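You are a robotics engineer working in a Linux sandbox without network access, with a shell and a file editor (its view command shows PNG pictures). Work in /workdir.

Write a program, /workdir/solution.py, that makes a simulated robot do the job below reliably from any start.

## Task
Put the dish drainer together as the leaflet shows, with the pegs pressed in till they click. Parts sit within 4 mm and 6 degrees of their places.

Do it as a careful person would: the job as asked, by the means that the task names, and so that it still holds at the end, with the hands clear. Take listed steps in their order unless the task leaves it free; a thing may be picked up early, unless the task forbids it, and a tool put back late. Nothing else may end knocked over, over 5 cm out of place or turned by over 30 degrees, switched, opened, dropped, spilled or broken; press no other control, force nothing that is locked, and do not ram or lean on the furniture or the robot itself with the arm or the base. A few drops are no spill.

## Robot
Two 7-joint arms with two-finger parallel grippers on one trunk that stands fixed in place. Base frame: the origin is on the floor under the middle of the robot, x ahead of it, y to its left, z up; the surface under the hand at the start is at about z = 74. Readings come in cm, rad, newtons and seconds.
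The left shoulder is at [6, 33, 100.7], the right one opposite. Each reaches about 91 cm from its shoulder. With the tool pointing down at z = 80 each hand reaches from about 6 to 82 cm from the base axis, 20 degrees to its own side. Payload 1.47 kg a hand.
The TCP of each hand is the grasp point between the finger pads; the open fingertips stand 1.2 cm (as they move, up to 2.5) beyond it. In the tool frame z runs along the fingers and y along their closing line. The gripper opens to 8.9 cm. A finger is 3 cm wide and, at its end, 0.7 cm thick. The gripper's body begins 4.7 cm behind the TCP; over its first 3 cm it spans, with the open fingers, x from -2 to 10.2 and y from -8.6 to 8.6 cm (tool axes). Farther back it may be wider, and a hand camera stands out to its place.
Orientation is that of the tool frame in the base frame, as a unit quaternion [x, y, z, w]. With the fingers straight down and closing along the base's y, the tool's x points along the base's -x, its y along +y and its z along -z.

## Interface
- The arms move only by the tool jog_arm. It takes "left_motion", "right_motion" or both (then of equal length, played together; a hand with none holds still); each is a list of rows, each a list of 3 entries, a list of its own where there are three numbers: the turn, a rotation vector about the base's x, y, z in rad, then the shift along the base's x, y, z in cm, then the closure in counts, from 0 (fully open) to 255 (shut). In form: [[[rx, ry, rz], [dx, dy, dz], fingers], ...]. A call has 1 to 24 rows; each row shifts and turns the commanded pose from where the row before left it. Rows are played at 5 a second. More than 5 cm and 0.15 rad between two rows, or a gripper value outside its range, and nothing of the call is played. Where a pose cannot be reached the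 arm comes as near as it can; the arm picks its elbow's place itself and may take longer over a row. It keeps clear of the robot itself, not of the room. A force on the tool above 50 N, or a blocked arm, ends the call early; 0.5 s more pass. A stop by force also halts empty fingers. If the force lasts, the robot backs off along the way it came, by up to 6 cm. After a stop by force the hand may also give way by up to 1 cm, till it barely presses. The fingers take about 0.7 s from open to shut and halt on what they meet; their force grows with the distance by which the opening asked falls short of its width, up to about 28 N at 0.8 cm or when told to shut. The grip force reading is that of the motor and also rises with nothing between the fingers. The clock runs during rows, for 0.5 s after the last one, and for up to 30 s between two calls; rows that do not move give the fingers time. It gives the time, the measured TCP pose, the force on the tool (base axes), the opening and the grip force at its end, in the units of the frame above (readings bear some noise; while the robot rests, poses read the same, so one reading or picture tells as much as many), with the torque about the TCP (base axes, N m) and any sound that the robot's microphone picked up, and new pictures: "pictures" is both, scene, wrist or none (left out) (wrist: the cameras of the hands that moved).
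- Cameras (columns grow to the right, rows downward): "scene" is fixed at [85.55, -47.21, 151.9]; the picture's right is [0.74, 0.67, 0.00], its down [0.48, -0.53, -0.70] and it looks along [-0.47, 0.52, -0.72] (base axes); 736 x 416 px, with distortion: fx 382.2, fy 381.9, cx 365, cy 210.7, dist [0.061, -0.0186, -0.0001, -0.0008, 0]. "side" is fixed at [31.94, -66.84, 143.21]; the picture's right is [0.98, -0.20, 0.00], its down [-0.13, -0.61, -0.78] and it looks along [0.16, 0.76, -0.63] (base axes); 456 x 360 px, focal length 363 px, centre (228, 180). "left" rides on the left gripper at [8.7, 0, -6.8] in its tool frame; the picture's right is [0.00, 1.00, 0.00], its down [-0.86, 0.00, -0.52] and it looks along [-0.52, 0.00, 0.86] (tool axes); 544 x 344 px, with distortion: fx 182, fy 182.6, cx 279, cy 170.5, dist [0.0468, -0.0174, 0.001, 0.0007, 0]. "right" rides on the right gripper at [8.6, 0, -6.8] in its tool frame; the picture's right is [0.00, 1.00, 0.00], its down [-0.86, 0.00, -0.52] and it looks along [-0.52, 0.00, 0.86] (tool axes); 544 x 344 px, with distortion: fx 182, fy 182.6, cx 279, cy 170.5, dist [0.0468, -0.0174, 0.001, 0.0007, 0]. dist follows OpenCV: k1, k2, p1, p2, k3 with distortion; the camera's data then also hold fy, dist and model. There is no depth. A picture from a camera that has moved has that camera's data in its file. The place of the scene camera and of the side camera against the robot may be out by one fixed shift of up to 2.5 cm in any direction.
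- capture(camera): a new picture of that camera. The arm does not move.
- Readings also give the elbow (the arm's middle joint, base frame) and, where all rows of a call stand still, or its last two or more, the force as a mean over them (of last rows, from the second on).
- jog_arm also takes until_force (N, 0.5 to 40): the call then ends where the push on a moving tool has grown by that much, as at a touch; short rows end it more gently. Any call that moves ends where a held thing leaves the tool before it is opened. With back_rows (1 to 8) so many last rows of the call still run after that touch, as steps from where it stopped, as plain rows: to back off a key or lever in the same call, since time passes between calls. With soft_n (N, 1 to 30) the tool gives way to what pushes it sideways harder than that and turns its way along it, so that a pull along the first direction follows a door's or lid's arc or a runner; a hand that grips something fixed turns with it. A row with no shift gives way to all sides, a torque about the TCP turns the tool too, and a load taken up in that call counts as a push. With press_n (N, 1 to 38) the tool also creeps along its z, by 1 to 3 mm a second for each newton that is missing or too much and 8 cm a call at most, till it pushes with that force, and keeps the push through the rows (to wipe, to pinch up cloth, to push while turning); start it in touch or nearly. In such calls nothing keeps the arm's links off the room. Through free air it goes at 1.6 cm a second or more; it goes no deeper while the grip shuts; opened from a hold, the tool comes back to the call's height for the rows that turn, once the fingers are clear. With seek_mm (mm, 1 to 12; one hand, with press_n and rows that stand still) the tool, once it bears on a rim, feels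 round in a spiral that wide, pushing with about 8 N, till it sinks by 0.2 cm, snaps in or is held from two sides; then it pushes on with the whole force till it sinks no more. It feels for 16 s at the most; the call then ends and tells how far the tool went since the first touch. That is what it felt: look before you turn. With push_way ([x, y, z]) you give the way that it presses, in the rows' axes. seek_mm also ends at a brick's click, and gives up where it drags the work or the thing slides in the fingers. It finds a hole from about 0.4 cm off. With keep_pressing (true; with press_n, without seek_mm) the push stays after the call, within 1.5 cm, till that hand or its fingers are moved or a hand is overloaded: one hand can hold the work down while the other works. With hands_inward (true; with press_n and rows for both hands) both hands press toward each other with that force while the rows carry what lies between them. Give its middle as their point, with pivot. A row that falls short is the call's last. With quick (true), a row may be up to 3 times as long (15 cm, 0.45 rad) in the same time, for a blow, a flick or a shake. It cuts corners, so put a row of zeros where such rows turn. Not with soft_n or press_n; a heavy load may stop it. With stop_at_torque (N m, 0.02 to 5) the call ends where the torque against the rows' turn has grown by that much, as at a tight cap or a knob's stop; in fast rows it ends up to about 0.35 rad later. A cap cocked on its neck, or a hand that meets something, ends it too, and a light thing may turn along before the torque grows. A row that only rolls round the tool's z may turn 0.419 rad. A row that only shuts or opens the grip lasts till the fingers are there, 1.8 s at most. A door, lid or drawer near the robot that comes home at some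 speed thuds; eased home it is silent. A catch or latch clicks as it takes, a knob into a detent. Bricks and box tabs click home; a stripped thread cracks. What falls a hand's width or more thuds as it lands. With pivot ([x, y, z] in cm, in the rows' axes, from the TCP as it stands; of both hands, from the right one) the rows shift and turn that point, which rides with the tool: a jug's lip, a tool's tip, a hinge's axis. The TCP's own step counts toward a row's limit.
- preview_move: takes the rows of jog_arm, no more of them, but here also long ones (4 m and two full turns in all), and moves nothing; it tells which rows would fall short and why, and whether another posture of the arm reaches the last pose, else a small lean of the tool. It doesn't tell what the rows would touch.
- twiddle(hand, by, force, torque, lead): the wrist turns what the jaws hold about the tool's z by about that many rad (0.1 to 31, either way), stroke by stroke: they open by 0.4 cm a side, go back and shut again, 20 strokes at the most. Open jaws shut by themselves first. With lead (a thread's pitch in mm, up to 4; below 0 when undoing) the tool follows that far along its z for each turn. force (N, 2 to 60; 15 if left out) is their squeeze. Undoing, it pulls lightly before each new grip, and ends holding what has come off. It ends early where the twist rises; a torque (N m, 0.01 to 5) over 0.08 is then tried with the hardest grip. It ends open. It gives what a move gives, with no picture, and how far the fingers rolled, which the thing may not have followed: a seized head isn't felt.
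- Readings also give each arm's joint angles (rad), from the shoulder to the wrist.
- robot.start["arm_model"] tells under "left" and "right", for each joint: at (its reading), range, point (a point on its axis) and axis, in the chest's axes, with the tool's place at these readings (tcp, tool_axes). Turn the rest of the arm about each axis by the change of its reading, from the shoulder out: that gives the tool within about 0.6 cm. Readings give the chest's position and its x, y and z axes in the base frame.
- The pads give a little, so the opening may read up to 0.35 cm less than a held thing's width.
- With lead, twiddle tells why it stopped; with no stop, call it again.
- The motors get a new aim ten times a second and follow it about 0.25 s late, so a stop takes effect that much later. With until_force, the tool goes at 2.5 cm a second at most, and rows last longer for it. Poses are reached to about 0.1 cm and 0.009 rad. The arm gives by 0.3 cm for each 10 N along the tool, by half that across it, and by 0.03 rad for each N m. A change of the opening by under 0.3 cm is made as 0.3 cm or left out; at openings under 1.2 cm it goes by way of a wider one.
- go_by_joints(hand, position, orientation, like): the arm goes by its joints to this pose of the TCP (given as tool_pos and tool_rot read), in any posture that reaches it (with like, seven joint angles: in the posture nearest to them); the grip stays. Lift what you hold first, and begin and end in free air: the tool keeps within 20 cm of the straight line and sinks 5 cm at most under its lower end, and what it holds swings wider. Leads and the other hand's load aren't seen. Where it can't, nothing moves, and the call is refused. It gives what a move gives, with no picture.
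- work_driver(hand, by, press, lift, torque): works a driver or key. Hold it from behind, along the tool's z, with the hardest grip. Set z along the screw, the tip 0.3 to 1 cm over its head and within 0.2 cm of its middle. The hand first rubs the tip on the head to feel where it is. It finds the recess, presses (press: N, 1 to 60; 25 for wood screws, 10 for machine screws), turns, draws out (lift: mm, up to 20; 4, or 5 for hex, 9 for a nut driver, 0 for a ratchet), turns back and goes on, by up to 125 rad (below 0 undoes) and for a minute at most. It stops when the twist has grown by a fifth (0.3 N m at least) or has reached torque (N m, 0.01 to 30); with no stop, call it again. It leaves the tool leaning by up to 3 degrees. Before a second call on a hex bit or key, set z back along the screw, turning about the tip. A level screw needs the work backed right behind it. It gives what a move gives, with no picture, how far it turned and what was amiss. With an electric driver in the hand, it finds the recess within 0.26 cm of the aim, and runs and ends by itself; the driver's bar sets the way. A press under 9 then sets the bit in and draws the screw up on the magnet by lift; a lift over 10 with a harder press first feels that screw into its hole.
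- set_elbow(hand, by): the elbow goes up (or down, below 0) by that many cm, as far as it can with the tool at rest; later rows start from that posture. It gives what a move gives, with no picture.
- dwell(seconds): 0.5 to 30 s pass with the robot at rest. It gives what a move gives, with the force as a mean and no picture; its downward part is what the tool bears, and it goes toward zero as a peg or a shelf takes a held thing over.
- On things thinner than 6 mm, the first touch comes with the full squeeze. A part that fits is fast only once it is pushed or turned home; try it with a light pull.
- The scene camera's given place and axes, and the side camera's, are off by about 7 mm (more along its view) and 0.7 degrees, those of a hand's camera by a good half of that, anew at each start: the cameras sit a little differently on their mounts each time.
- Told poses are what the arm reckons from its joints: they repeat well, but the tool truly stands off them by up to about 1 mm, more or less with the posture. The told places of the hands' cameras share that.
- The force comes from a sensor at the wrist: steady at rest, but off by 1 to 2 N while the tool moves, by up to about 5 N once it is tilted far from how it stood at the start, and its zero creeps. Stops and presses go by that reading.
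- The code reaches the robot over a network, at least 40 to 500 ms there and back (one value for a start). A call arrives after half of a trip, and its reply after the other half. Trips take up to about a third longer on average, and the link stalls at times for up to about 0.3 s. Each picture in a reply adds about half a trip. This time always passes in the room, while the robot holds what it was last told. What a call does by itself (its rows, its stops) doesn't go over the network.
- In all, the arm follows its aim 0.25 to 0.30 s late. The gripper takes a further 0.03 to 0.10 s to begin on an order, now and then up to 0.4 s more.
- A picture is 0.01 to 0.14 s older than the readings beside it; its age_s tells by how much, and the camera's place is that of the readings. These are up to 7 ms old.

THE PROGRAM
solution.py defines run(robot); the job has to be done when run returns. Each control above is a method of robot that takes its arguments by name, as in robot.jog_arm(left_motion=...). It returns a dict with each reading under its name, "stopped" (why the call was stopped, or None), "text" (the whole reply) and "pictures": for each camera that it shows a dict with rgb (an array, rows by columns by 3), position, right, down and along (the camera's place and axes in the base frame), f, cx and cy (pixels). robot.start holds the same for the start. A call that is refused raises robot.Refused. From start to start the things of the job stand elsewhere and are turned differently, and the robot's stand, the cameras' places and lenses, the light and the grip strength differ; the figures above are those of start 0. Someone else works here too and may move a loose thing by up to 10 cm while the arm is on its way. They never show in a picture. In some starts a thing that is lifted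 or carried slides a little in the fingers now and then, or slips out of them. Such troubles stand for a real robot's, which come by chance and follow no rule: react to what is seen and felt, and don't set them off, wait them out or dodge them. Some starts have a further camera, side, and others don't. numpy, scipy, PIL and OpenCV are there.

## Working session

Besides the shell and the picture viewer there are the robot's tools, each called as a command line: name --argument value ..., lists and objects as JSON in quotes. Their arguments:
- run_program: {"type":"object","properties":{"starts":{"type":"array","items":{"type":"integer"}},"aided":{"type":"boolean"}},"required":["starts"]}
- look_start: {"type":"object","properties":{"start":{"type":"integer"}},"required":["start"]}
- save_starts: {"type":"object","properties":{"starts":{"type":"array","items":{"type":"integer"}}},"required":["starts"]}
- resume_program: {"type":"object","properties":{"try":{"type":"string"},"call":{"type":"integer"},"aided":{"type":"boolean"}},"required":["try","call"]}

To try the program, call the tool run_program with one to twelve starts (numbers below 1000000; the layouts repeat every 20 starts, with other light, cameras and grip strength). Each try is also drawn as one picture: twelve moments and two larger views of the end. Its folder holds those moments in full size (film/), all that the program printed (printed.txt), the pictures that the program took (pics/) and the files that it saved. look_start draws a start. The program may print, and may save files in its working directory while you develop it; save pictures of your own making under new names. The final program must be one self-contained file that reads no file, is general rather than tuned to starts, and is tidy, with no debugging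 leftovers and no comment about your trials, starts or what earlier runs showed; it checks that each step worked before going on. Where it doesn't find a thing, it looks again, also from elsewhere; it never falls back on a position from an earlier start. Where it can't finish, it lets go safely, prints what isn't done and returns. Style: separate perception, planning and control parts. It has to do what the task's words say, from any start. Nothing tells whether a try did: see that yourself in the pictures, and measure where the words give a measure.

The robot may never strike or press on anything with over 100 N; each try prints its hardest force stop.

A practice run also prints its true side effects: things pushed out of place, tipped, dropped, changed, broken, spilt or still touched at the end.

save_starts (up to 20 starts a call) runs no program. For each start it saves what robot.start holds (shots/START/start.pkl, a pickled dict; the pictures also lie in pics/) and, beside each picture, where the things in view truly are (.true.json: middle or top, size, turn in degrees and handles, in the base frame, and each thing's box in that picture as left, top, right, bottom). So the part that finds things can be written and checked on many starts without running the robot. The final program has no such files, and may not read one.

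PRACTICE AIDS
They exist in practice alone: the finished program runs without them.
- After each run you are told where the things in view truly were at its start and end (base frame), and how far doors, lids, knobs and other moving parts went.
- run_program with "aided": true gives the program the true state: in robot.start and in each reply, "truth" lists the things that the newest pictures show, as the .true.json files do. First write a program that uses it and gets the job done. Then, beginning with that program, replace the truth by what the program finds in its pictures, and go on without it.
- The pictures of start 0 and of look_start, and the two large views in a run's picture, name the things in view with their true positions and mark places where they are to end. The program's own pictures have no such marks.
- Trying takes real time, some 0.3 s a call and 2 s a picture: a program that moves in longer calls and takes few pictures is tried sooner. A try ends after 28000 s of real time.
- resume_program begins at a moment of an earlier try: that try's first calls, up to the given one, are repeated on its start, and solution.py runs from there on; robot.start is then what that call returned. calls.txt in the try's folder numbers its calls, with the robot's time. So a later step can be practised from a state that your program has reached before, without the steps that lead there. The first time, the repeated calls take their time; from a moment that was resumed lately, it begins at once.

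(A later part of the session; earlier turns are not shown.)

```bash
cd /workdir; cat src/d_plan.py
```

```text
# ======================================================================================== planning

FINGERS_DOWN = frame(np.diag([1.0, -1.0, -1.0]))
STRAIGHT_ELBOW = 0.8            # the elbow joint stays bent by more than this
WRIST_ROLL_LIMIT = 2.7


def tool_down(azimuth, lean=0.0):
    """Fingers down with the camera on the side of `azimuth`; `lean` swings the fingertips to that side."""
    return turn("z", azimuth) @ turn("y", -lean) @ FINGERS_DOWN


class Kinematics:
    """One arm's joints, for judging reach and for turning the wrist the way round that it can go."""

    def __init__(self, start, hand):
        model = start["arm_model"][hand]
        chest = frame(np.array(start["chest axes"]).T, start["chest position"])
        self.home, self.limits = np.array(model["at"]), np.array(model["range"])
        self.points, self.axes = carry(chest, model["point"]), np.array(model["axis"]) @ chest[:3, :3].T
        self.axes /= norm(self.axes, axis=1)[:, None]
        self.tool = chest @ frame(np.array(model["tool_axes"]).T, model["tcp"])
        self.shoulder = self.points[0]

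    def forward(self, joints):
        """The tool's pose, and a point and the direction of each joint's axis."""
        matrix, origin, points, axes = np.eye(3), np.zeros(3), [], []
        for point, axis, angle in zip(self.points, self.axes, joints - self.home):
            points.append(matrix @ point + origin)
            axes.append(matrix @ axis)
            step = rotation(axes[-1] * angle)
            matrix, origin = step @ matrix, step @ (origin - points[-1]) + points[-1]
        return frame(matrix, origin) @ self.tool, np.array(points), np.array(axes)

    def bearing(self, point):
        return math.degrees(math.atan2(point[1] - self.shoulder[1], point[0] - self.shoulder[0]))

    def solve(self, goal):
        """Joint angles for the goal with the elbow up, or None."""
        joints = np.array([math.radians(self.bearing(goal[:3, 3])) * self.axes[0][2], 0.2, 0, 1.8, 0, 1.1, 0])
        pose, _, axes = self.forward(joints)
        joints[6] = math.atan2(axes[6] @ np.cross(pose[:3, 0], goal[:3, 0]), pose[:3, 0] @ goal[:3, 0])
        free = [0, 1, 3, 4, 5, 6]
        for _ in range(25):
            pose, points, axes = self.forward(joints)
            error = np.r_[goal[:3, 3] - pose[:3, 3], 30 * rotvec(goal @ inv(pose))]
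            if norm(error) < 0.03:
                joints[6] = (joints[6] + math.pi) % (2 * math.pi) - math.pi
                return joints
            jacobian = np.c_[np.cross(axes, pose[:3, 3] - points), 30 * axes].T[:, free]
            step = np.linalg.solve(jacobian.T @ jacobian + np.eye(6), jacobian.T @ error)
            joints[free] += step / max(1, abs(step).max() / 0.4)
        return None

    def strain(self, goal):
        """0 for a comfortable pose, more near the arm's limits, infinite beyond them."""
        joints = self.solve(goal)
        if (joints is None or joints[3] < STRAIGHT_ELBOW or abs(joints[6]) > WRIST_ROLL_LIMIT or joints[5] < 0.15
                or np.any(joints < self.limits[:, 0] + 0.1) or np.any(joints > self.limits[:, 1] - 0.1)):
            return math.inf
        return 2 * max(0, 1.1 - joints[3]) + max(0, abs(joints[6]) - 1.8) + max(0, 0.4 - joints[5])

    def path(self, start, joints, goal):
        """Poses along the straight line to the goal, each within one row's reach of the one before."""
        target = self.solve(goal)

        def attitude(t):
            if target is None:
                return rotation(t * rotvec(goal @ inv(start))) @ start[:3, :3]
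            return rotation((1 - t) * slack) @ self.forward(joints + t * (target - joints))[0][:3, :3]

        slack = rotvec(start @ inv(self.forward(joints)[0]))
        probes = [attitude(t) for t in np.linspace(0, 1, 21)]
        sweep = 20 * max(norm(rotvec(b @ a.T)) for a, b in zip(probes, probes[1:]))
        count = max(1, math.ceil(sweep / 0.13), math.ceil(gap(start, goal) / 4))
        return [frame(attitude(t), start[:3, 3] + t * (goal[:3, 3] - start[:3, 3]))
                for t in np.linspace(0, 1, count + 1)[1:-1]] + [goal]


def clearance(world, obstacles, tool, opening, way=UP, length=12.0):
    """The least room that the hand has at `tool` and on the straight way there from `length` along `way`."""
    boxes = gripper_boxes(opening)
    corners = carry(tool, np.concatenate([grid(*box.T) for box in boxes[[0, 1, 8, 9, -1]]]))
    room = (corners[:, 2] - world.floor(corners)).min() + 0.3
    near = obstacles[norm(obstacles - carry(tool, (0, 0, -8)), axis=1) < 24]
    local, step = carry(inv(tool), near), way @ tool[:3, :3]
    for along in np.arange(0, length + 0.1, 1.5):
        points = local - along * step
        points = points[np.all((points > (-8.5, -11, -34)) & (points < (13, 11, 4.5)), axis=1)]
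        if len(points):
            room = min(room, box_distance(points, boxes).min())
    return min(room, 2.0)


def room_for(kind, pose, obstacles):
    """The least room beside a part that is let down to `pose`."""
    half = np.array(kind.size) / 2
    column = np.array([[(-half[0], -half[1], 0.3), (half[0], half[1], 30)]])
    return box_distance(carry(inv(pose), obstacles), column).min()


class Terrain:
    """A height map of the table and of what stands on it, widened by a margin, for moves through the air."""
    ORIGIN, SHAPE = np.array([-10.0, -110.0]), (140, 220)

    def __init__(self, world, but=(), margin=3):
        points = world.obstacles(but)
        heights = np.full(self.SHAPE, world.table + BOARD_TOP)
        np.maximum.at(heights, self.cells(points), points[:, 2])
        self.heights = ndimage.maximum_filter(heights, size=2 * margin + 1)

    def cells(self, points):
        return tuple(np.clip(np.rint(points[:, :2] - self.ORIGIN).astype(int), 0, np.array(self.SHAPE) - 1).T)

    def lift(self, tool, body, spare=1.5):
        """How much higher the tool has to be for `body` (points in the tool frame) to pass over everything."""
        points = carry(tool, body)
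        return max(0.0, (self.heights[self.cells(points)] + spare - points[:, 2]).max())

    def hover(self, tool, body):
        return raised(tool, self.lift(tool, body))


def hand_body(opening, kind=None, part_in_tool=None):
    """Points on the hand and on what it holds, in the tool frame."""
    body = np.concatenate([grid(*box.T) for box in gripper_boxes(opening)])
    return body if kind is None else np.r_[body, carry(part_in_tool, kind.cloud[::3])]


def route(arm, terrain, start, joints, goal, body):
    """Poses that lead from start to goal over the terrain; it rises and sinks straight at both ends."""
    level = [start] + arm.path(start, joints, goal)
    heights = np.array([pose[2, 3] + terrain.lift(pose, body) for pose in level])
    for k in range(1, len(level) - 1):
        heights[k] = max(heights[k], min(heights[:k].max(), heights[k + 1:].max()))
    corners = [start] + [raised(pose, z - pose[2, 3]) for pose, z in zip(level, heights)] + [goal]
    poses = []
    for a, b in zip(corners, corners[1:]):
        if gap(a, b) > 0.05 or angle_between(a, b) > 0.05:
            poses += straight(a, b)
    return poses


def straight(a, b, step=4.5):
    count = max(1, math.ceil(gap(a, b) / step), math.ceil(angle_between(a, b) / 8.2))
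    swing = rotvec(b @ inv(a))
    return [frame(rotation(t * swing) @ a[:3, :3], a[:3, 3] + t * (b[:3, 3] - a[:3, 3]))
            for t in np.linspace(0, 1, count + 1)[1:]]


@dataclass
class Hold:
    """A way to hold a part."""
    cost: float
    tool_in_part: np.ndarray
    width: float                # of the part between the pads
    way: np.ndarray             # along which the open hand comes and goes, in the part's frame
    release: float              # the opening that lets go


@dataclass
class Transfer:
    hand: str
    hold: Hold
    opening: float              # of the fingers on their way to the part
    target: np.ndarray
    cost: float


LEANS = (0, 10, -10, 20, -20, 30, -30, 38, -38)


def holds(kind, for_seat=True):
    """The ways to hold a part, best first. To be set aside only, the spout may also be held end to end."""
    styles = [(side, kind.width, kind.hold, 0.0) for side in (kind.turns if len(kind.turns) > 1 else (0, 180))]
    if kind is SPOUT:
        styles[0] = styles[0][:3] + (0.4,)
        if not for_seat:
            styles += [(side, kind.size[0], (0, 0, kind.hold[2]), 1.0) for side in (90, 270)]
    rolls = (20, -20) if kind in HOOPS else (0,)
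    found = []
    for (side, width, point, extra), roll, lean, (rank, depth) in itertools.product(styles, rolls, LEANS, enumerate(kind.depths)):
        tool = shift(*point) @ turn("x", roll) @ tool_down(side, lean) @ shift(z=depth - fingertip(width))
        found.append(Hold((lean / 20) ** 2 + 0.3 * rank + extra, tool, width, turn("x", roll)[:3, 2], width + 1.2))
    return sorted(found, key=lambda hold: hold.cost)


class Planner:
    """Chooses hands, holds and places for the parts."""

    def __init__(self, world, arms):
        self.world, self.arms = world, arms

    def strain(self, arm, terrain, kind, pose, hold):
        tool = pose @ hold.tool_in_part
        low = arm.strain(tool)
        if low == math.inf:
            return low
        return low + arm.strain(terrain.hover(tool, hand_body(hold.width, kind, inv(hold.tool_in_part))))

    def pick(self, arm, terrain, obstacles, part, hold):
        """(cost, opening) for taking the part so; the cost is infinite where that can't be done."""
        tool, way = part.pose @ hold.tool_in_part, part.pose[:3, :3] @ hold.way
        if clearance(self.world, obstacles, tool, hold.width) >= 0.45:
            for spare in (2.4, 1.4):
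                opening = min(FULL_OPENING, hold.width + spare)
                room = clearance(self.world, obstacles, tool, opening, way)
                if room >= 0.45:
                    return self.strain(arm, terrain, part.kind, part.pose, hold) + max(0, 1 - room), opening
        return math.inf, None

    def place(self, arm, terrain, obstacles, kind, target, hold):
        tool = target @ hold.tool_in_part
        room = min(clearance(self.world, obstacles, tool, hold.release, target[:3, :3] @ hold.way),
                   clearance(self.world, obstacles, tool, hold.width))
        return self.strain(arm, terrain, kind, target, hold) + max(0, 0.8 - room) if room >= 0.3 else math.inf

    def transfer(self, part, targets, for_seat=True, ignore=()):
        """The best Transfer of the part to one of the target poses, or None."""
        world, best = self.world, None
        obstacles, terrain = world.obstacles([part, *ignore]), Terrain(world, [part, *ignore])
        loose = [other for other in world.parts if other.seat is None and other is not part and other not in ignore]
        targets = [target for target in targets
                   if all(room_for(part.kind, target, carry(other.pose, other.kind.cloud)) > 0.8 for other in loose)]
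        for hold, (hand, arm) in itertools.product(holds(part.kind, for_seat) if targets else (), self.arms.items()):
            if best and hold.cost >= best.cost:
                break
            far = norm(part.pose[:2, 3] - arm.shoulder[:2]) / 30
            if far > 2.8:
                continue
            cost, opening = self.pick(arm, terrain, obstacles, part, hold)
            cost += hold.cost + 0.3 * (arm.shoulder[1] * part.pose[1, 3] < 0)
            for target in targets if cost < (best.cost if best else math.inf) else ():
                total = cost + self.place(arm, terrain, obstacles, part.kind, target, hold)
                if total < (best.cost if best else math.inf):
                    best = Transfer(hand, hold, opening, target, total)
        return best

    def to_seat(self, part, seat, ignore=()):
        targets = [self.world.base @ seat @ turn("z", angle) for angle in part.kind.turns]
        return self.transfer(part, targets, ignore=ignore)

    def free_spots(self, part):
        """Poses on the cup board where the part would stand free, the roomiest first."""
        world = self.world
        obstacles = np.r_[world.obstacles([part]), carry(world.base @ STEPS[0][1], box_skin((-3, 9), (-7, 7), (0, 9), 1.5))]
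        obstacles = obstacles[obstacles[:, 2] > world.table + BOARD_TOP + 0.3]
        reach = norm(part.kind.size[:2]) / 2
        spots = []
        for x, y in grid(span(-BOARD_HALF[0] + reach, BOARD_HALF[0] - reach, 2), span(-BOARD_HALF[1] + reach, BOARD_HALF[1] - reach, 2)):
            pose = world.cup_board @ shift(x, y, BOARD_TOP)
            spots.append((norm(obstacles[:, :2] - pose[:2, 3], axis=1).min() - reach, pose))
        return [pose for room, pose in sorted(spots, key=lambda spot: -spot[0]) if room > 1.0]

    def aside(self, part, then):
        """A Transfer of the part to a free spot, after which the plan `then()` can be made."""
        old = part.pose
        for spot in self.free_spots(part)[:12:3]:
            good = []
            for angle in range(0, 360, 45):
                part.pose = spot @ turn("z", angle)
                follow = then()
                if follow:
                    good.append((follow.cost, part.pose))
            part.pose = old
            good.sort(key=lambda entry: entry[0])
            for worst in (1.0, math.inf):
                plan = self.transfer(part, [pose for cost, pose in good if cost <= good[0][0] + worst], for_seat=False)
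                if plan:
                    return plan
        return None

    def make_way(self, part, seat):
        """For a part that can't go straight to its seat: (part to set aside, its Transfer), or None."""
        movable = [other for other in self.world.parts if other.kind in (CUP, SPOUT) and other.seat is None]
        for other in movable:
            if other is not part and self.to_seat(part, seat, ignore=[other]):
                plan = self.aside(other, lambda: self.to_seat(part, seat))
                if plan:
                    return other, plan
        if part in movable:
            for ignore in ([], [other for other in movable if other is not part]):
                plan = self.aside(part, lambda: self.to_seat(part, seat, ignore))
                if plan:
                    return part, plan
        return None
```

```bash
cd /workdir; cat dev/lib0.py dev/truthworld.py dev/t4.py dev/mont.py dev/ba0.py dev/rect.py; cat solution.py | tail -50; ls start0/pics pics shots/0/pics
```

```text
import numpy as np, pickle, math
from scipy.spatial.transform import Rotation as Rot
np.set_printoptions(precision=3,suppress=True,linewidth=200)
def rot(w):
    w=np.asarray(w,float); a=np.linalg.norm(w)
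    if a<1e-12: return np.eye(3)
    k=w/a; K=np.array([[0,-k[2],k[1]],[k[2],0,-k[0]],[-k[1],k[0],0]])
    return np.eye(3)+math.sin(a)*K+(1-math.cos(a))*K@K
def logr(M): return Rot.from_matrix(M).as_rotvec()
def rz(a): return rot([0,0,math.radians(a)])
def ry(a): return rot([0,math.radians(a),0])
def rx(a): return rot([math.radians(a),0,0])
def T(R=None,p=(0,0,0)):
    M=np.eye(4)
    if R is not None: M[:3,:3]=R
    M[:3,3]=p; return M
inv=np.linalg.inv
FLIP=np.diag([1.,-1,-1])
def down(az,tilt=0): 
    "camera side towards azimuth az; tilt>0 swings the fingertips towards the camera side"
    return rz(az)@ry(-tilt)@FLIP
class Kin:
    def __init__(s,start,h):
        m=start['arm_model'][h]; A=np.array(start['chest axes']).T; c=np.array(start['chest position'])
        s.q0=np.array(m['at']); s.lim=np.array(m['range']); s.pt=np.array(m['point'])@A.T+c; s.ax=np.array(m['axis'])@A.T
        s.ax/=np.linalg.norm(s.ax,axis=1)[:,None]
        s.T0=T(Rot.from_matrix(A@np.array(m['tool_axes']).T).as_matrix(),A@np.array(m['tcp'])+c); s.sh=s.pt[0]
    def fk(s,q):
        R=np.eye(3);p=np.zeros(3);P=[];A=[]
        for i in range(7):
            a=R@s.ax[i];o=R@s.pt[i]+p;P.append(o);A.append(a)
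            D=rot(a*(q[i]-s.q0[i]));R=D@R;p=D@(p-o)+o
        return T(R,p)@s.T0,np.array(P),np.array(A)
    def ik(s,G):
        d=G[:3,3]-s.sh; az=math.atan2(d[1],d[0])
        q=np.array([az*s.ax[0][2],0.2,0,1.8,0,1.1,0])
        M=s.fk(q); a=M[2][6]; x=M[0][:3,0]; q[6]=math.atan2(a@np.cross(x,G[:3,0]),x@G[:3,0])
        free=[0,1,3,4,5,6]
        for it in range(60):
            M,P,A=s.fk(q); e=np.r_[G[:3,3]-M[:3,3],30*logr(G[:3,:3]@M[:3,:3].T)]
            if np.linalg.norm(e)<0.02: break
            J=np.c_[np.cross(A,M[:3,3]-P),30*A].T[:,free]
            dq=np.linalg.solve(J.T@J+1.0*np.eye(6),J.T@e); q[free]+=dq/max(1,np.abs(dq).max()/0.4)
        else: return None
        q[6]=(q[6]+math.pi)%(2*math.pi)-math.pi
        return q if np.all(q>s.lim[:,0]+0.03) and np.all(q<s.lim[:,1]-0.03) else None
class R:
    def __init__(s,robot):
        s.r=robot; s.last=robot.start; s.grip={'left':0,'right':0}; s.shots=[]
        s.kin={h:Kin(robot.start,h) for h in s.grip} if 'arm_model' in robot.start else None
        s.verbose=True
    def pose(s,h):
        return T(Rot.from_quat(s.last[h+'_tool_rot']).as_matrix(),s.last[h+'_tool_pos'])
    def q(s,h): return np.array(s.last[h+'_joint angles'])
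    def rows(s,h,rows,**kw):
        rows=[[list(map(float,a)),list(map(float,b)),int(c)] for a,b,c in rows]
        while rows:
            a={h+'_motion':rows[:24]}; rows=rows[24:]
            s.last=s.r.jog_arm(**a,**kw)
            if s.last['stopped']: print('STOP',s.last['stopped']); break
        return s.last
    def line(s,h,G,step=4.0,**kw):
        M=s.pose(h); d=G[:3,3]-M[:3,3]; w=logr(G[:3,:3]@M[:3,:3].T)
        n=max(1,math.ceil(np.linalg.norm(d)/step),math.ceil(np.linalg.norm(w)/0.14))
        s.rows(h,[[w/n,d/n,s.grip[h]]]*n,**kw); return s.err(h,G)
    def err(s,h,G):
        M=s.pose(h); e=np.r_[M[:3,3]-G[:3,3],logr(M[:3,:3]@G[:3,:3].T)]
        if s.verbose: print(' at',h,G[:3,3].round(1),'err',e,'q',s.q(h).round(2),'F',s.last[h+'_contact_force'],'t',s.last['time'])
        return e
    def move(s,h,G):
        k=s.kin[h]; q1=k.ik(G)
        if q1 is None: print('no ik',G[:3,3]); return False
        M=s.pose(h); q0=s.q(h)
        R0=k.fk(q0)[0][:3,:3]; c=logr(M[:3,:3]@R0.T)
        ts=np.linspace(0,1,41); Rs=[rot(c*(1-t))@k.fk(q0+(q1-q0)*t)[0][:3,:3] for t in ts]
        ang=max(np.linalg.norm(logr(b@a.T)) for a,b in zip(Rs,Rs[1:]))*40
        d=G[:3,3]-M[:3,3]; n=max(1,math.ceil(ang/0.135),math.ceil(np.linalg.norm(d)/4))
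        Rs=[rot(c*(1-t))@k.fk(q0+(q1-q0)*t)[0][:3,:3] for t in np.linspace(0,1,n+1)]; Rs[-1]=G[:3,:3]
        s.rows(h,[[logr(b@a.T),d/n,s.grip[h]] for a,b in zip(Rs,Rs[1:])])
        e=s.err(h,G); return np.linalg.norm(e[:3])<0.5
    def posture(s,h,G):
        q=s.kin[h].ik(G)
        s.last=s.r.go_by_joints(hand=h,position=list(map(float,G[:3,3])),orientation=list(map(float,Rot.from_matrix(G[:3,:3]).as_quat())),like=list(map(float,q)))
        s.err(h,G)
    def fingers(s,h,c):
        s.grip[h]=c; s.rows(h,[[[0,0,0],[0,0,0],c]]); print(' grip',h,c,s.last[h+'_opening'],s.last[h+'_gripper_force'],s.last[h+'_tool_pos'])
    def shot(s,cam,tag):
        r=s.r.capture(camera=cam)
        s.shots.append(dict(tag=tag,cam=cam,pic=r['pictures'][cam],truth=r.get('truth'),read={k:v for k,v in s.last.items() if k not in('pictures','truth','text')}))
        return r
    def save(s): pickle.dump(s.shots,open('shots.pkl','wb'))
    def look(s,h,tgt,dist,az,off,tag,aim=10):
        "view tgt from azimuth az, off degrees from the vertical; tgt lies aim degrees above the picture's middle"
        c=np.array(tgt)+dist*(rz(az)@np.array([math.sin(math.radians(off)),0,math.cos(math.radians(off))]))
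        M=down(az,31-aim-off)
        if s.move(h,T(M,c-M@np.array([8.65,0,-6.8]))): s.shot(h,tag)
def thing(tr,name):
    return [t for t in tr if t['name']==name]
KN={'tall hoop':(TALL_HOOP,90),'low hoop':(LOW_HOOP,90),'cutlery cup':(CUP,90),'cup divider':(DIVIDER,0),'drain spout':(SPOUT,0),'glass peg':(PEG,0)}
def true_pose(t):
    k,dy=KN[t['name']]; c=t['centre']; return upright(c[0],c[1],c[2]-k.size[2]/2,t['yaw']+dy)
def world_from(things):
    w=World(); seen=set()
    for t in things:
        c=t.get('centre'); key=(t['name'],tuple(c or ()))
        if key in seen: continue
        seen.add(key)
        if t['name']=='drainer base': w.base=upright(c[0],c[1],74,t['yaw'])
        if t['name']=='hoop board': w.hoop_board=upright(c[0],c[1],74,t['yaw']+90)
        if t['name']=='cutlery cup board': w.cup_board=upright(c[0],c[1],74,t['yaw']+90)
        if t['name']=='leaflet': w.leaflet=upright(c[0],c[1],74,t['yaw']+90)@shift(-9.65)
        if t['name'] in KN: w.parts.append(Part(KN[t['name']][0],true_pose(t)))
    return w
import glob,json,pickle,time,sys
exec(''.join(open(f).read() for f in ['src/a_geom.py','src/b_kit.py','src/d_plan.py','dev/truthworld.py']))
np.set_printoptions(precision=2,suppress=True,linewidth=200)
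for s in map(int,sys.argv[1:]):
    st=pickle.load(open(f'shots/{s}/start.pkl','rb'))
    w=world_from([t for f in glob.glob(f'shots/{s}/pics/*.true.json') for t in json.load(open(f))['things']])
    if w.cup_board is None: w.cup_board=[p for p in w.parts if p.kind is DIVIDER][0].pose@inv(DIVIDER_SLOT@turn('z',180))
    P=Planner(w,{h:Kinematics(st,h) for h in('left','right')}); out=[]; t0=time.time()
    for kind,seat in STEPS:
        c=[p for p in w.parts if p.kind is kind and p.seat is None]
        if not c: out.append('--'); continue
        p=c[0]
        for k in range(3):
            g=P.to_seat(p,seat)
            if g: break
            r=P.make_way(p,seat)
            if not r: break
            out.append(f'[aside {r[0].kind.name} {r[1].hand[0]} w{r[1].hold.width} {r[1].cost:.1f} {(inv(w.cup_board)@r[1].target)[:2,3]}]'); r[0].pose=r[1].target
        if g is None: out.append(kind.name+':NONE')
        else: out.append(f"{kind.name[:3]}:{g.hand[0]}{180-tilt_of(g.hold.tool_in_part):.0f}/{g.cost:.1f}")
        p.seat=seat; w.move_base(w.base)
    print(s,' '.join(out),round(time.time()-t0,1))
import pickle,cv2,numpy as np,sys
def montage(ims,n,out,labels=None):
    H=max(i.shape[0] for i in ims);W=max(i.shape[1] for i in ims)
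    o=np.zeros((H*((len(ims)+n-1)//n),W*n,3),np.uint8)
    for k,i in enumerate(ims):
        i=np.ascontiguousarray(i)
        if labels: cv2.putText(i,str(labels[k]),(3,14),0,0.5,(255,255,0),1)
        o[(k//n)*H:(k//n)*H+i.shape[0],(k%n)*W:(k%n)*W+i.shape[1]]=i
    cv2.imwrite(out,o[...,::-1])
if __name__=='__main__':
    sh=pickle.load(open(sys.argv[1]+'/shots.pkl','rb'))
    sel=[s for s in sh if any(s['tag'].startswith(p) for p in sys.argv[2].split(','))]
    n=int(sys.argv[3]); sc=float(sys.argv[4]); crop=list(map(int,sys.argv[5].split(','))) if len(sys.argv)>5 else [0,0,9999,9999]
    montage([cv2.resize(s['pic']['rgb'][crop[1]:crop[3],crop[0]:crop[2]],None,fx=sc,fy=sc,interpolation=cv2.INTER_CUBIC) for s in sel],n,'/tmp/a.png',[s['tag'] for s in sel])
import sys; sys.path.insert(0,'dev')
from lib0 import *
import cv2
from scipy.optimize import least_squares
from scipy import ndimage as ndi
from mont import montage
sh=pickle.load(open('runs/003_start0/shots.pkl','rb'))
def camT(p): return T(Rot.from_matrix(np.c_[p['right'],p['down'],p['along']]).as_matrix(),p['position'])
def proj(p,C,X):
    x=(X-C[:3,3])@C[:3,:3]; u=x[:,0]/x[:,2]; v=x[:,1]/x[:,2]; k1,k2,p1,p2,k3=p['dist']; r=u*u+v*v; g=1+k1*r+k2*r*r
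    return np.c_[p['f']*(u*g+2*p1*u*v+p2*(r+2*u*u))+p['cx'],p['fy']*(v*g+p1*(r+2*v*v)+2*p2*u*v)+p['cy']]
H=np.array([[x,y,76.6-74] for x in(-13.7,-10.1,-6.5,-2.9) for y in (8.3,-2.8)]+[[x,y,2.6] for x in(0.7,4.3) for y in(6.6,-1.1)]+[[x,-7.5,2.6] for x in(-11.7,-3.3,5.2)])
views=[s for s in sh if s['tag'].startswith('base')]
def D(x): return T(rot(x[:3]),x[3:6])
B0=T(rz(-165),[45.8,7.8,74])
def tf(M,X): return X@M[:3,:3].T+M[:3,3]
def detect(s,uv,rad):
    g=ndi.gaussian_filter(s['pic']['rgb'].astype(float).mean(2),1.0); out=[]
    G=ndi.gaussian_filter(g,1.5); ring=ndi.gaussian_filter(g,4)
    for (u,v) in uv:
        if not(15<u<530 and 15<v<195): out.append([np.nan]*2); continue
        u0,v0=int(u)-rad,int(v)-rad; w=(G-ring)[v0:v0+2*rad+1,u0:u0+2*rad+1]; j,i=np.unravel_index(w.argmin(),w.shape); cu,cv=u0+i,v0+j
        for it in range(5):
            yy,xx=np.mgrid[int(cv)-8:int(cv)+9,int(cu)-8:int(cu)+9]; pat=g[yy.clip(0,343),xx.clip(0,543)]; r=np.hypot(xx-cu,yy-cv)
            lo=pat[r<2].min(); hi=np.percentile(pat[r<7],80); w=np.clip((lo+0.6*(hi-lo)-pat),0,0.35*(hi-lo))*(r<6)
            cu,cv=(w*xx).sum()/w.sum(),(w*yy).sum()/w.sum()
        out.append([cu,cv])
    return np.array(out)
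if __name__=='__main__':
  x=np.r_[np.zeros(6),H.ravel()]
  for rad in (9,5,3):
    obs=[detect(s,proj(s['pic'],camT(s['pic'])@D(x),tf(B0,x[6:].reshape(-1,3))),rad) for s in views]
    def res(x): return np.concatenate([np.nan_to_num(proj(s['pic'],camT(s['pic'])@D(x),tf(B0,x[6:].reshape(-1,3)))-o).ravel() for s,o in zip(views,obs)])
    r=least_squares(res,x,loss='soft_l1',f_scale=0.5); x=r.x; e=r.fun[r.fun!=0]; print(len(e),np.median(abs(e)),e.std(),x[:6])
  print(x[6:].reshape(-1,3))
  for s,o in zip(views,obs):
    e=proj(s['pic'],camT(s['pic'])@D(x),tf(B0,x[6:].reshape(-1,3)))-o; print(s['tag'],np.isfinite(e[:,0]).sum(),np.nanmedian(e,0),np.nanstd(e,0))
  pickle.dump(x,open('/tmp/ba0.pkl','wb'))
  ims=[]
  for k in (0,3,9):
    s=views[k]
    for u,v in obs[k][np.isfinite(obs[k][:,0])][[0,2,4,-3,-2,-1]]:
        ims.append(cv2.warpAffine(s['pic']['rgb'],np.array([[6,0,100-6*u],[0,6,100-6*v]]),(200,200),flags=cv2.INTER_CUBIC))
  montage(ims,6,'/tmp/a.png')
import sys; sys.path.insert(0,'dev')
from ba0 import *
def rectify(p,C,o,a,b,ra,rb,sc,grid=1,lab=2):
    "image with a to the right, b up"
    us=np.arange(ra[0],ra[1],1/sc); vs=np.arange(rb[1],rb[0],-1/sc); U,V=np.meshgrid(us,vs)
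    X=np.array(o)+U.reshape(-1,1)*np.array(a)+V.reshape(-1,1)*np.array(b); uv=proj(p,C,X).reshape(*U.shape,2).astype(np.float32)
    im=cv2.remap(p['rgb'],uv[...,0],uv[...,1],cv2.INTER_CUBIC); im=(255*(im/255.)**0.7).astype(np.uint8)
    for u in np.arange(np.ceil(ra[0]),ra[1],grid):
        for v in np.arange(np.ceil(rb[0]),rb[1],grid):
            cv2.circle(im,(int(round((u-ra[0])*sc)),int(round((rb[1]-v)*sc))),1,(255,0,0) if u==0 or v==0 else (255,255,0),-1)
    for u in np.arange(np.ceil(ra[0]),ra[1]):
        if u%lab==0: cv2.putText(im,f'{u:.0f}',(int((u-ra[0])*sc)-4,im.shape[0]-4),0,0.4,(0,255,255),1)
    for v in np.arange(np.ceil(rb[0]),rb[1]):
        if v%lab==0: cv2.putText(im,f'{v:.0f}',(1,int((rb[1]-v)*sc)+4),0,0.4,(0,255,255),1)
    return im
DL=D(pickle.load(open('/tmp/ba0.pkl','rb')))
if __name__=='__main__':
    S={s['tag']:s for s in pickle.load(open('runs/005_start0/shots.pkl','rb'))}
    ims=[]
    for t in ('grip_0_0','grip_90_0','grip_90_120','grip_90_235'):
        s=S[t]; ims.append(rectify(s['pic'],camT(s['pic'])@DL,s['read']['right_tool_pos'],[1,0,0],[0,0,1],(-10,12),(-4,20),24))
    montage(ims,2,'/tmp/b.png')
    ims=[]
    for t,oy in (('show_glass peg_0',0),('show_cup divider_0',0),('show_cutlery cup_0',2.8),('show_drain spout_0',1.7)):
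        s=S[t]; ims.append(rectify(s['pic'],camT(s['pic'])@DL,np.array(s['read']['right_tool_pos'])+[0,oy,0],[1,0,0],[0,0,1],(-4.9,4.9),(-12.5,1.5),36))
    montage(ims,4,'/tmp/a.png')
        ts=np.linspace(0,1,41); Rs=[rot(c*(1-t))@k.fk(q0+(q1-q0)*t)[0][:3,:3] for t in ts]
        ang=max(np.linalg.norm(logr(b@a.T)) for a,b in zip(Rs,Rs[1:]))*40
        d=G[:3,3]-M[:3,3]; n=max(1,math.ceil(ang/0.135),math.ceil(np.linalg.norm(d)/4))
        Rs=[rot(c*(1-t))@k.fk(q0+(q1-q0)*t)[0][:3,:3] for t in np.linspace(0,1,n+1)]; Rs[-1]=G[:3,:3]
        s.rows(h,[[logr(b@a.T),d/n,s.grip[h]] for a,b in zip(Rs,Rs[1:])])
        e=s.err(h,G); return np.linalg.norm(e[:3])<0.5
    def posture(s,h,G):
        q=s.kin[h].ik(G)
        s.last=s.r.go_by_joints(hand=h,position=list(map(float,G[:3,3])),orientation=list(map(float,Rot.from_matrix(G[:3,:3]).as_quat())),like=list(map(float,q)))
        s.err(h,G)
    def fingers(s,h,c):
        s.grip[h]=c; s.rows(h,[[[0,0,0],[0,0,0],c]]); print(' grip',h,c,s.last[h+'_opening'],s.last[h+'_gripper_force'],s.last[h+'_tool_pos'])
    def shot(s,cam,tag):
        r=s.r.capture(camera=cam)
        s.shots.append(dict(tag=tag,cam=cam,pic=r['pictures'][cam],truth=r.get('truth'),read={k:v for k,v in s.last.items() if k not in('pictures','truth','text')}))
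        return r
    def save(s): pickle.dump(s.shots,open('shots.pkl','wb'))
    def look(s,h,tgt,dist,az,off,tag,aim=10):
        "view tgt from azimuth az, off degrees from the vertical; tgt lies aim degrees above the picture's middle"
        c=np.array(tgt)+dist*(rz(az)@np.array([math.sin(math.radians(off)),0,math.cos(math.radians(off))]))
        M=down(az,31-aim-off)
        if s.move(h,T(M,c-M@np.array([8.65,0,-6.8]))): s.shot(h,tag)
def thing(tr,name):
    return [t for t in tr if t['name']==name]
def cnt(w): return int(round(np.clip((8.9-w)/8.9*255,0,255)))
def run(robot):
    b=R(robot); tr=robot.start['truth']; h='right'
    b.move('left',T(down(90),[42,28,104]))
    b.move('left',T(down(90,-70),[42,9,106]))
    print(b.r.capture(camera='left')['pictures']['left']['position'])
    for az in (0,90):
        b.move(h,T(down(az),[42,-12,110]))
        for g in (0,120,235):
            b.fingers(h,g); b.shot('left',f'grip_{az}_{g}')
    def show(name,p,az,w,azs,dz):
        p=np.array(p,float)
        b.fingers(h,cnt(w))
        b.move(h,T(down(az),[p[0],p[1],100])); b.line(h,T(down(az),p+[0,0,3]));b.line(h,T(down(az),p+[0,0,3])); b.line(h,T(down(az),p),until_force=8)
        b.fingers(h,255); G=b.pose(h); r=b.shot(h,name+'_held0'); print(thing(r['truth'],name))
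        for i in range(3): b.rows(h,[[[0,0,0],[0,0,0.5],255]]*2); b.err(h,G)
        b.line(h,T(down(az),[p[0],p[1],108])); r=b.shot(h,name+'_held'); print(thing(r['truth'],name))
        for a in azs:
            b.move(h,T(down(a),[42,-3,114+dz])); r=b.shot('left',f'show_{name}_{a}'); print(thing(r['truth'],name))
        b.move(h,T(down(az),[p[0],p[1],108])); b.line(h,T(G[:3,:3],G[:3,3]+[0,0,4]));b.line(h,T(G[:3,:3],G[:3,3]+[0,0,4])); b.line(h,G,until_force=8)
        b.fingers(h,cnt(w)); b.line(h,T(down(az),[p[0],p[1],100]))
    show('glass peg',[60.8,-16.2,86.2],3,4,(0,90),4)
    show('cup divider',[40.5,-30.7,86.3],-87,3,(0,),4)
    show('drain spout',[53.3,-31.4,77.7],124+90-360,6,(-90,0,90),-1)
    show('cutlery cup',[35.3,-16.4,83.5],-46,8.9,(0,90),2)
    b.save()
pics:

shots/0/pics:
000_left.json
000_left.png
000_left.true.json
000_right.json
000_right.png
000_right.true.json
000_scene.json
000_scene.png
000_scene.true.json
000_side.json
000_side.png
000_side.true.json

start0/pics:
000_left.json
000_left.png
000_right.json
000_right.png
000_scene.json
000_scene.png
000_side.json
000_side.png
```

View /workdir/start0/pics/000_scene.png

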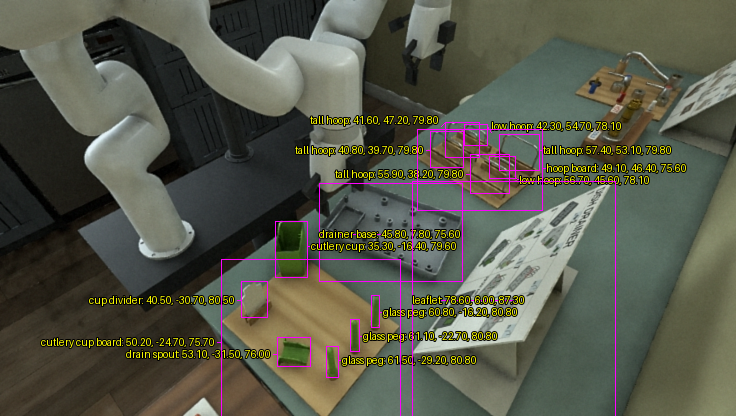

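```bash
cd /workdir; python3 -c "
import pickle
for r in ('003','005'):
    sh=pickle.load(open(f'runs/{r}_start0/shots.pkl','rb')); print([s['tag'] for s in sh])
"; python3 dev/mont.py runs/003_start0 base_ 3 1; cat shots/0/pics/000_scene.true.json | head -c 1500; ls runs/004_start0 runs/002_start0 runs/002_start0/pics
```

```text
['base_170', 'base_120', 'base_70', 'base_20', 'base_-30', 'base_-80', 'base_-130', 'base_-180', 'basec_-180_-8', 'basec_-100_-8', 'basec_-90_8', 'basec_0_8', 'basec_90_8', 'basec_100_-8', 'notch_150_30', 'notch_105_0', 'notch_105_35', 'notch_15_35', 'notch_-75_30', 'fing_0', 'fing_60', 'fing_120', 'fing_180', 'fing_230', 'fing_255', 'cup_134_0', 'cup_134_20', 'cup_44_5', 'cup_44_25', 'cup_-46_20', 'cup_-136_20', 'spout_-146_10', 'spout_-146_40', 'spout_-56_30', 'spout_34_25', 'spout_124_5', 'spout_124_45']
['grip_0_0', 'grip_0_120', 'grip_0_235', 'grip_90_0', 'grip_90_120', 'grip_90_235', 'glass peg_held0', 'glass peg_held', 'show_glass peg_0', 'show_glass peg_90', 'cup divider_held0', 'cup divider_held', 'show_cup divider_0', 'drain spout_held0', 'drain spout_held', 'show_drain spout_-90', 'show_drain spout_0', 'show_drain spout_90', 'cutlery cup_held0', 'cutlery cup_held', 'show_cutlery cup_0', 'show_cutlery cup_90']
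{"time_s": 0.0, "things": [{"name": "drainer base", "centre": [45.8, 7.8, 75.6], "size": [32.0, 21.0, 3.2], "yaw": -165.0, "tilt": 0, "foot_top_z": [74.0, 77.2], "box": [319, 183, 462, 281]}, {"name": "tall hoop", "centre": [57.4, 53.1, 79.8], "size": [0.6, 11.7, 9.8], "yaw": -96.0, "tilt": 0, "foot_top_z": [74.9, 84.7], "box": [499, 134, 539, 170]}, {"name": "tall hoop", "centre": [55.9, 38.2, 79.8], "size": [0.6, 11.7, 9.8], "yaw": -96.0, "tilt": 0, "foot_top_z": [74.9, 84.7], "box": [470, 154, 509, 193]}, {"name": "tall hoop", "centre": [41.6, 47.2, 79.8], "size": [0.6, 11.7, 9.8], "yaw": -96.0, "tilt": 0, "foot_top_z": [74.9, 84.7], "box": [445, 122, 479, 157]}, {"name": "tall hoop", "centre": [40.8, 39.7, 79.8], "size": [0.6, 11.7, 9.8], "yaw": -96.0, "tilt": 0, "foot_top_z": [74.9, 84.7], "box": [430, 131, 463, 167]}, {"name": "low hoop", "centre": [56.7, 45.6, 78.1], "size": [0.6, 8.3, 6.4], "yaw": -96.0, "tilt": 0, "foot_top_z": [74.9, 81.3], "box": [489, 156, 515, 178]}, {"name": "low hoop", "centre": [42.3, 54.7, 78.1], "size": [0.6, 8.3, 6.4], "yaw": -96.0, "tilt": 0, "foot_top_z": [74.9, 81.3], "box": [464, 124, 487, 145]}, {"name": "cutlery cup", "centre": [35.3, -16.4, 79.6], "size": [5.6, 9.0, 9.5], "yaw": 44.0, "tilt": 0, "foot_top_z": [74.9, 84.4], "box": [275, 221, 307, 277]}, {"name": "cup divider", "centre": [40.5, -30.7, 80.5], "size": [4.8, 0.3, 11.2], "yaw": -87.0, "tilt": 0, "foot_top_z": [74.9, 86.1], "box": [241, 281, 267, 317]}, {"name": "drain spouruns/002_start0:
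calls.txt
film
film.png
pics
printed.txt
shots.pkl
solution.py

runs/002_start0/pics:
000_left.json
000_left.png
000_right.json
000_right.png
000_scene.json
000_scene.png
000_side.json
000_side.png
003_right.json
003_right.png
006_right.json
006_right.png
008_right.json
008_right.png
010_right.json
010_right.png
012_right.json
012_right.png
014_right.json
014_right.png
017_right.json
017_right.png
019_right.json
019_right.png
021_right.json
021_right.png
025_right.json
025_right.png
027_right.json
027_right.png
030_right.json
030_right.png
033_right.json
033_right.png
036_right.json
036_right.png
039_left.json
039_left.png

runs/004_start0:
calls.txt
film
film.png
pics
printed.txt
shots.pkl
solution.py
```

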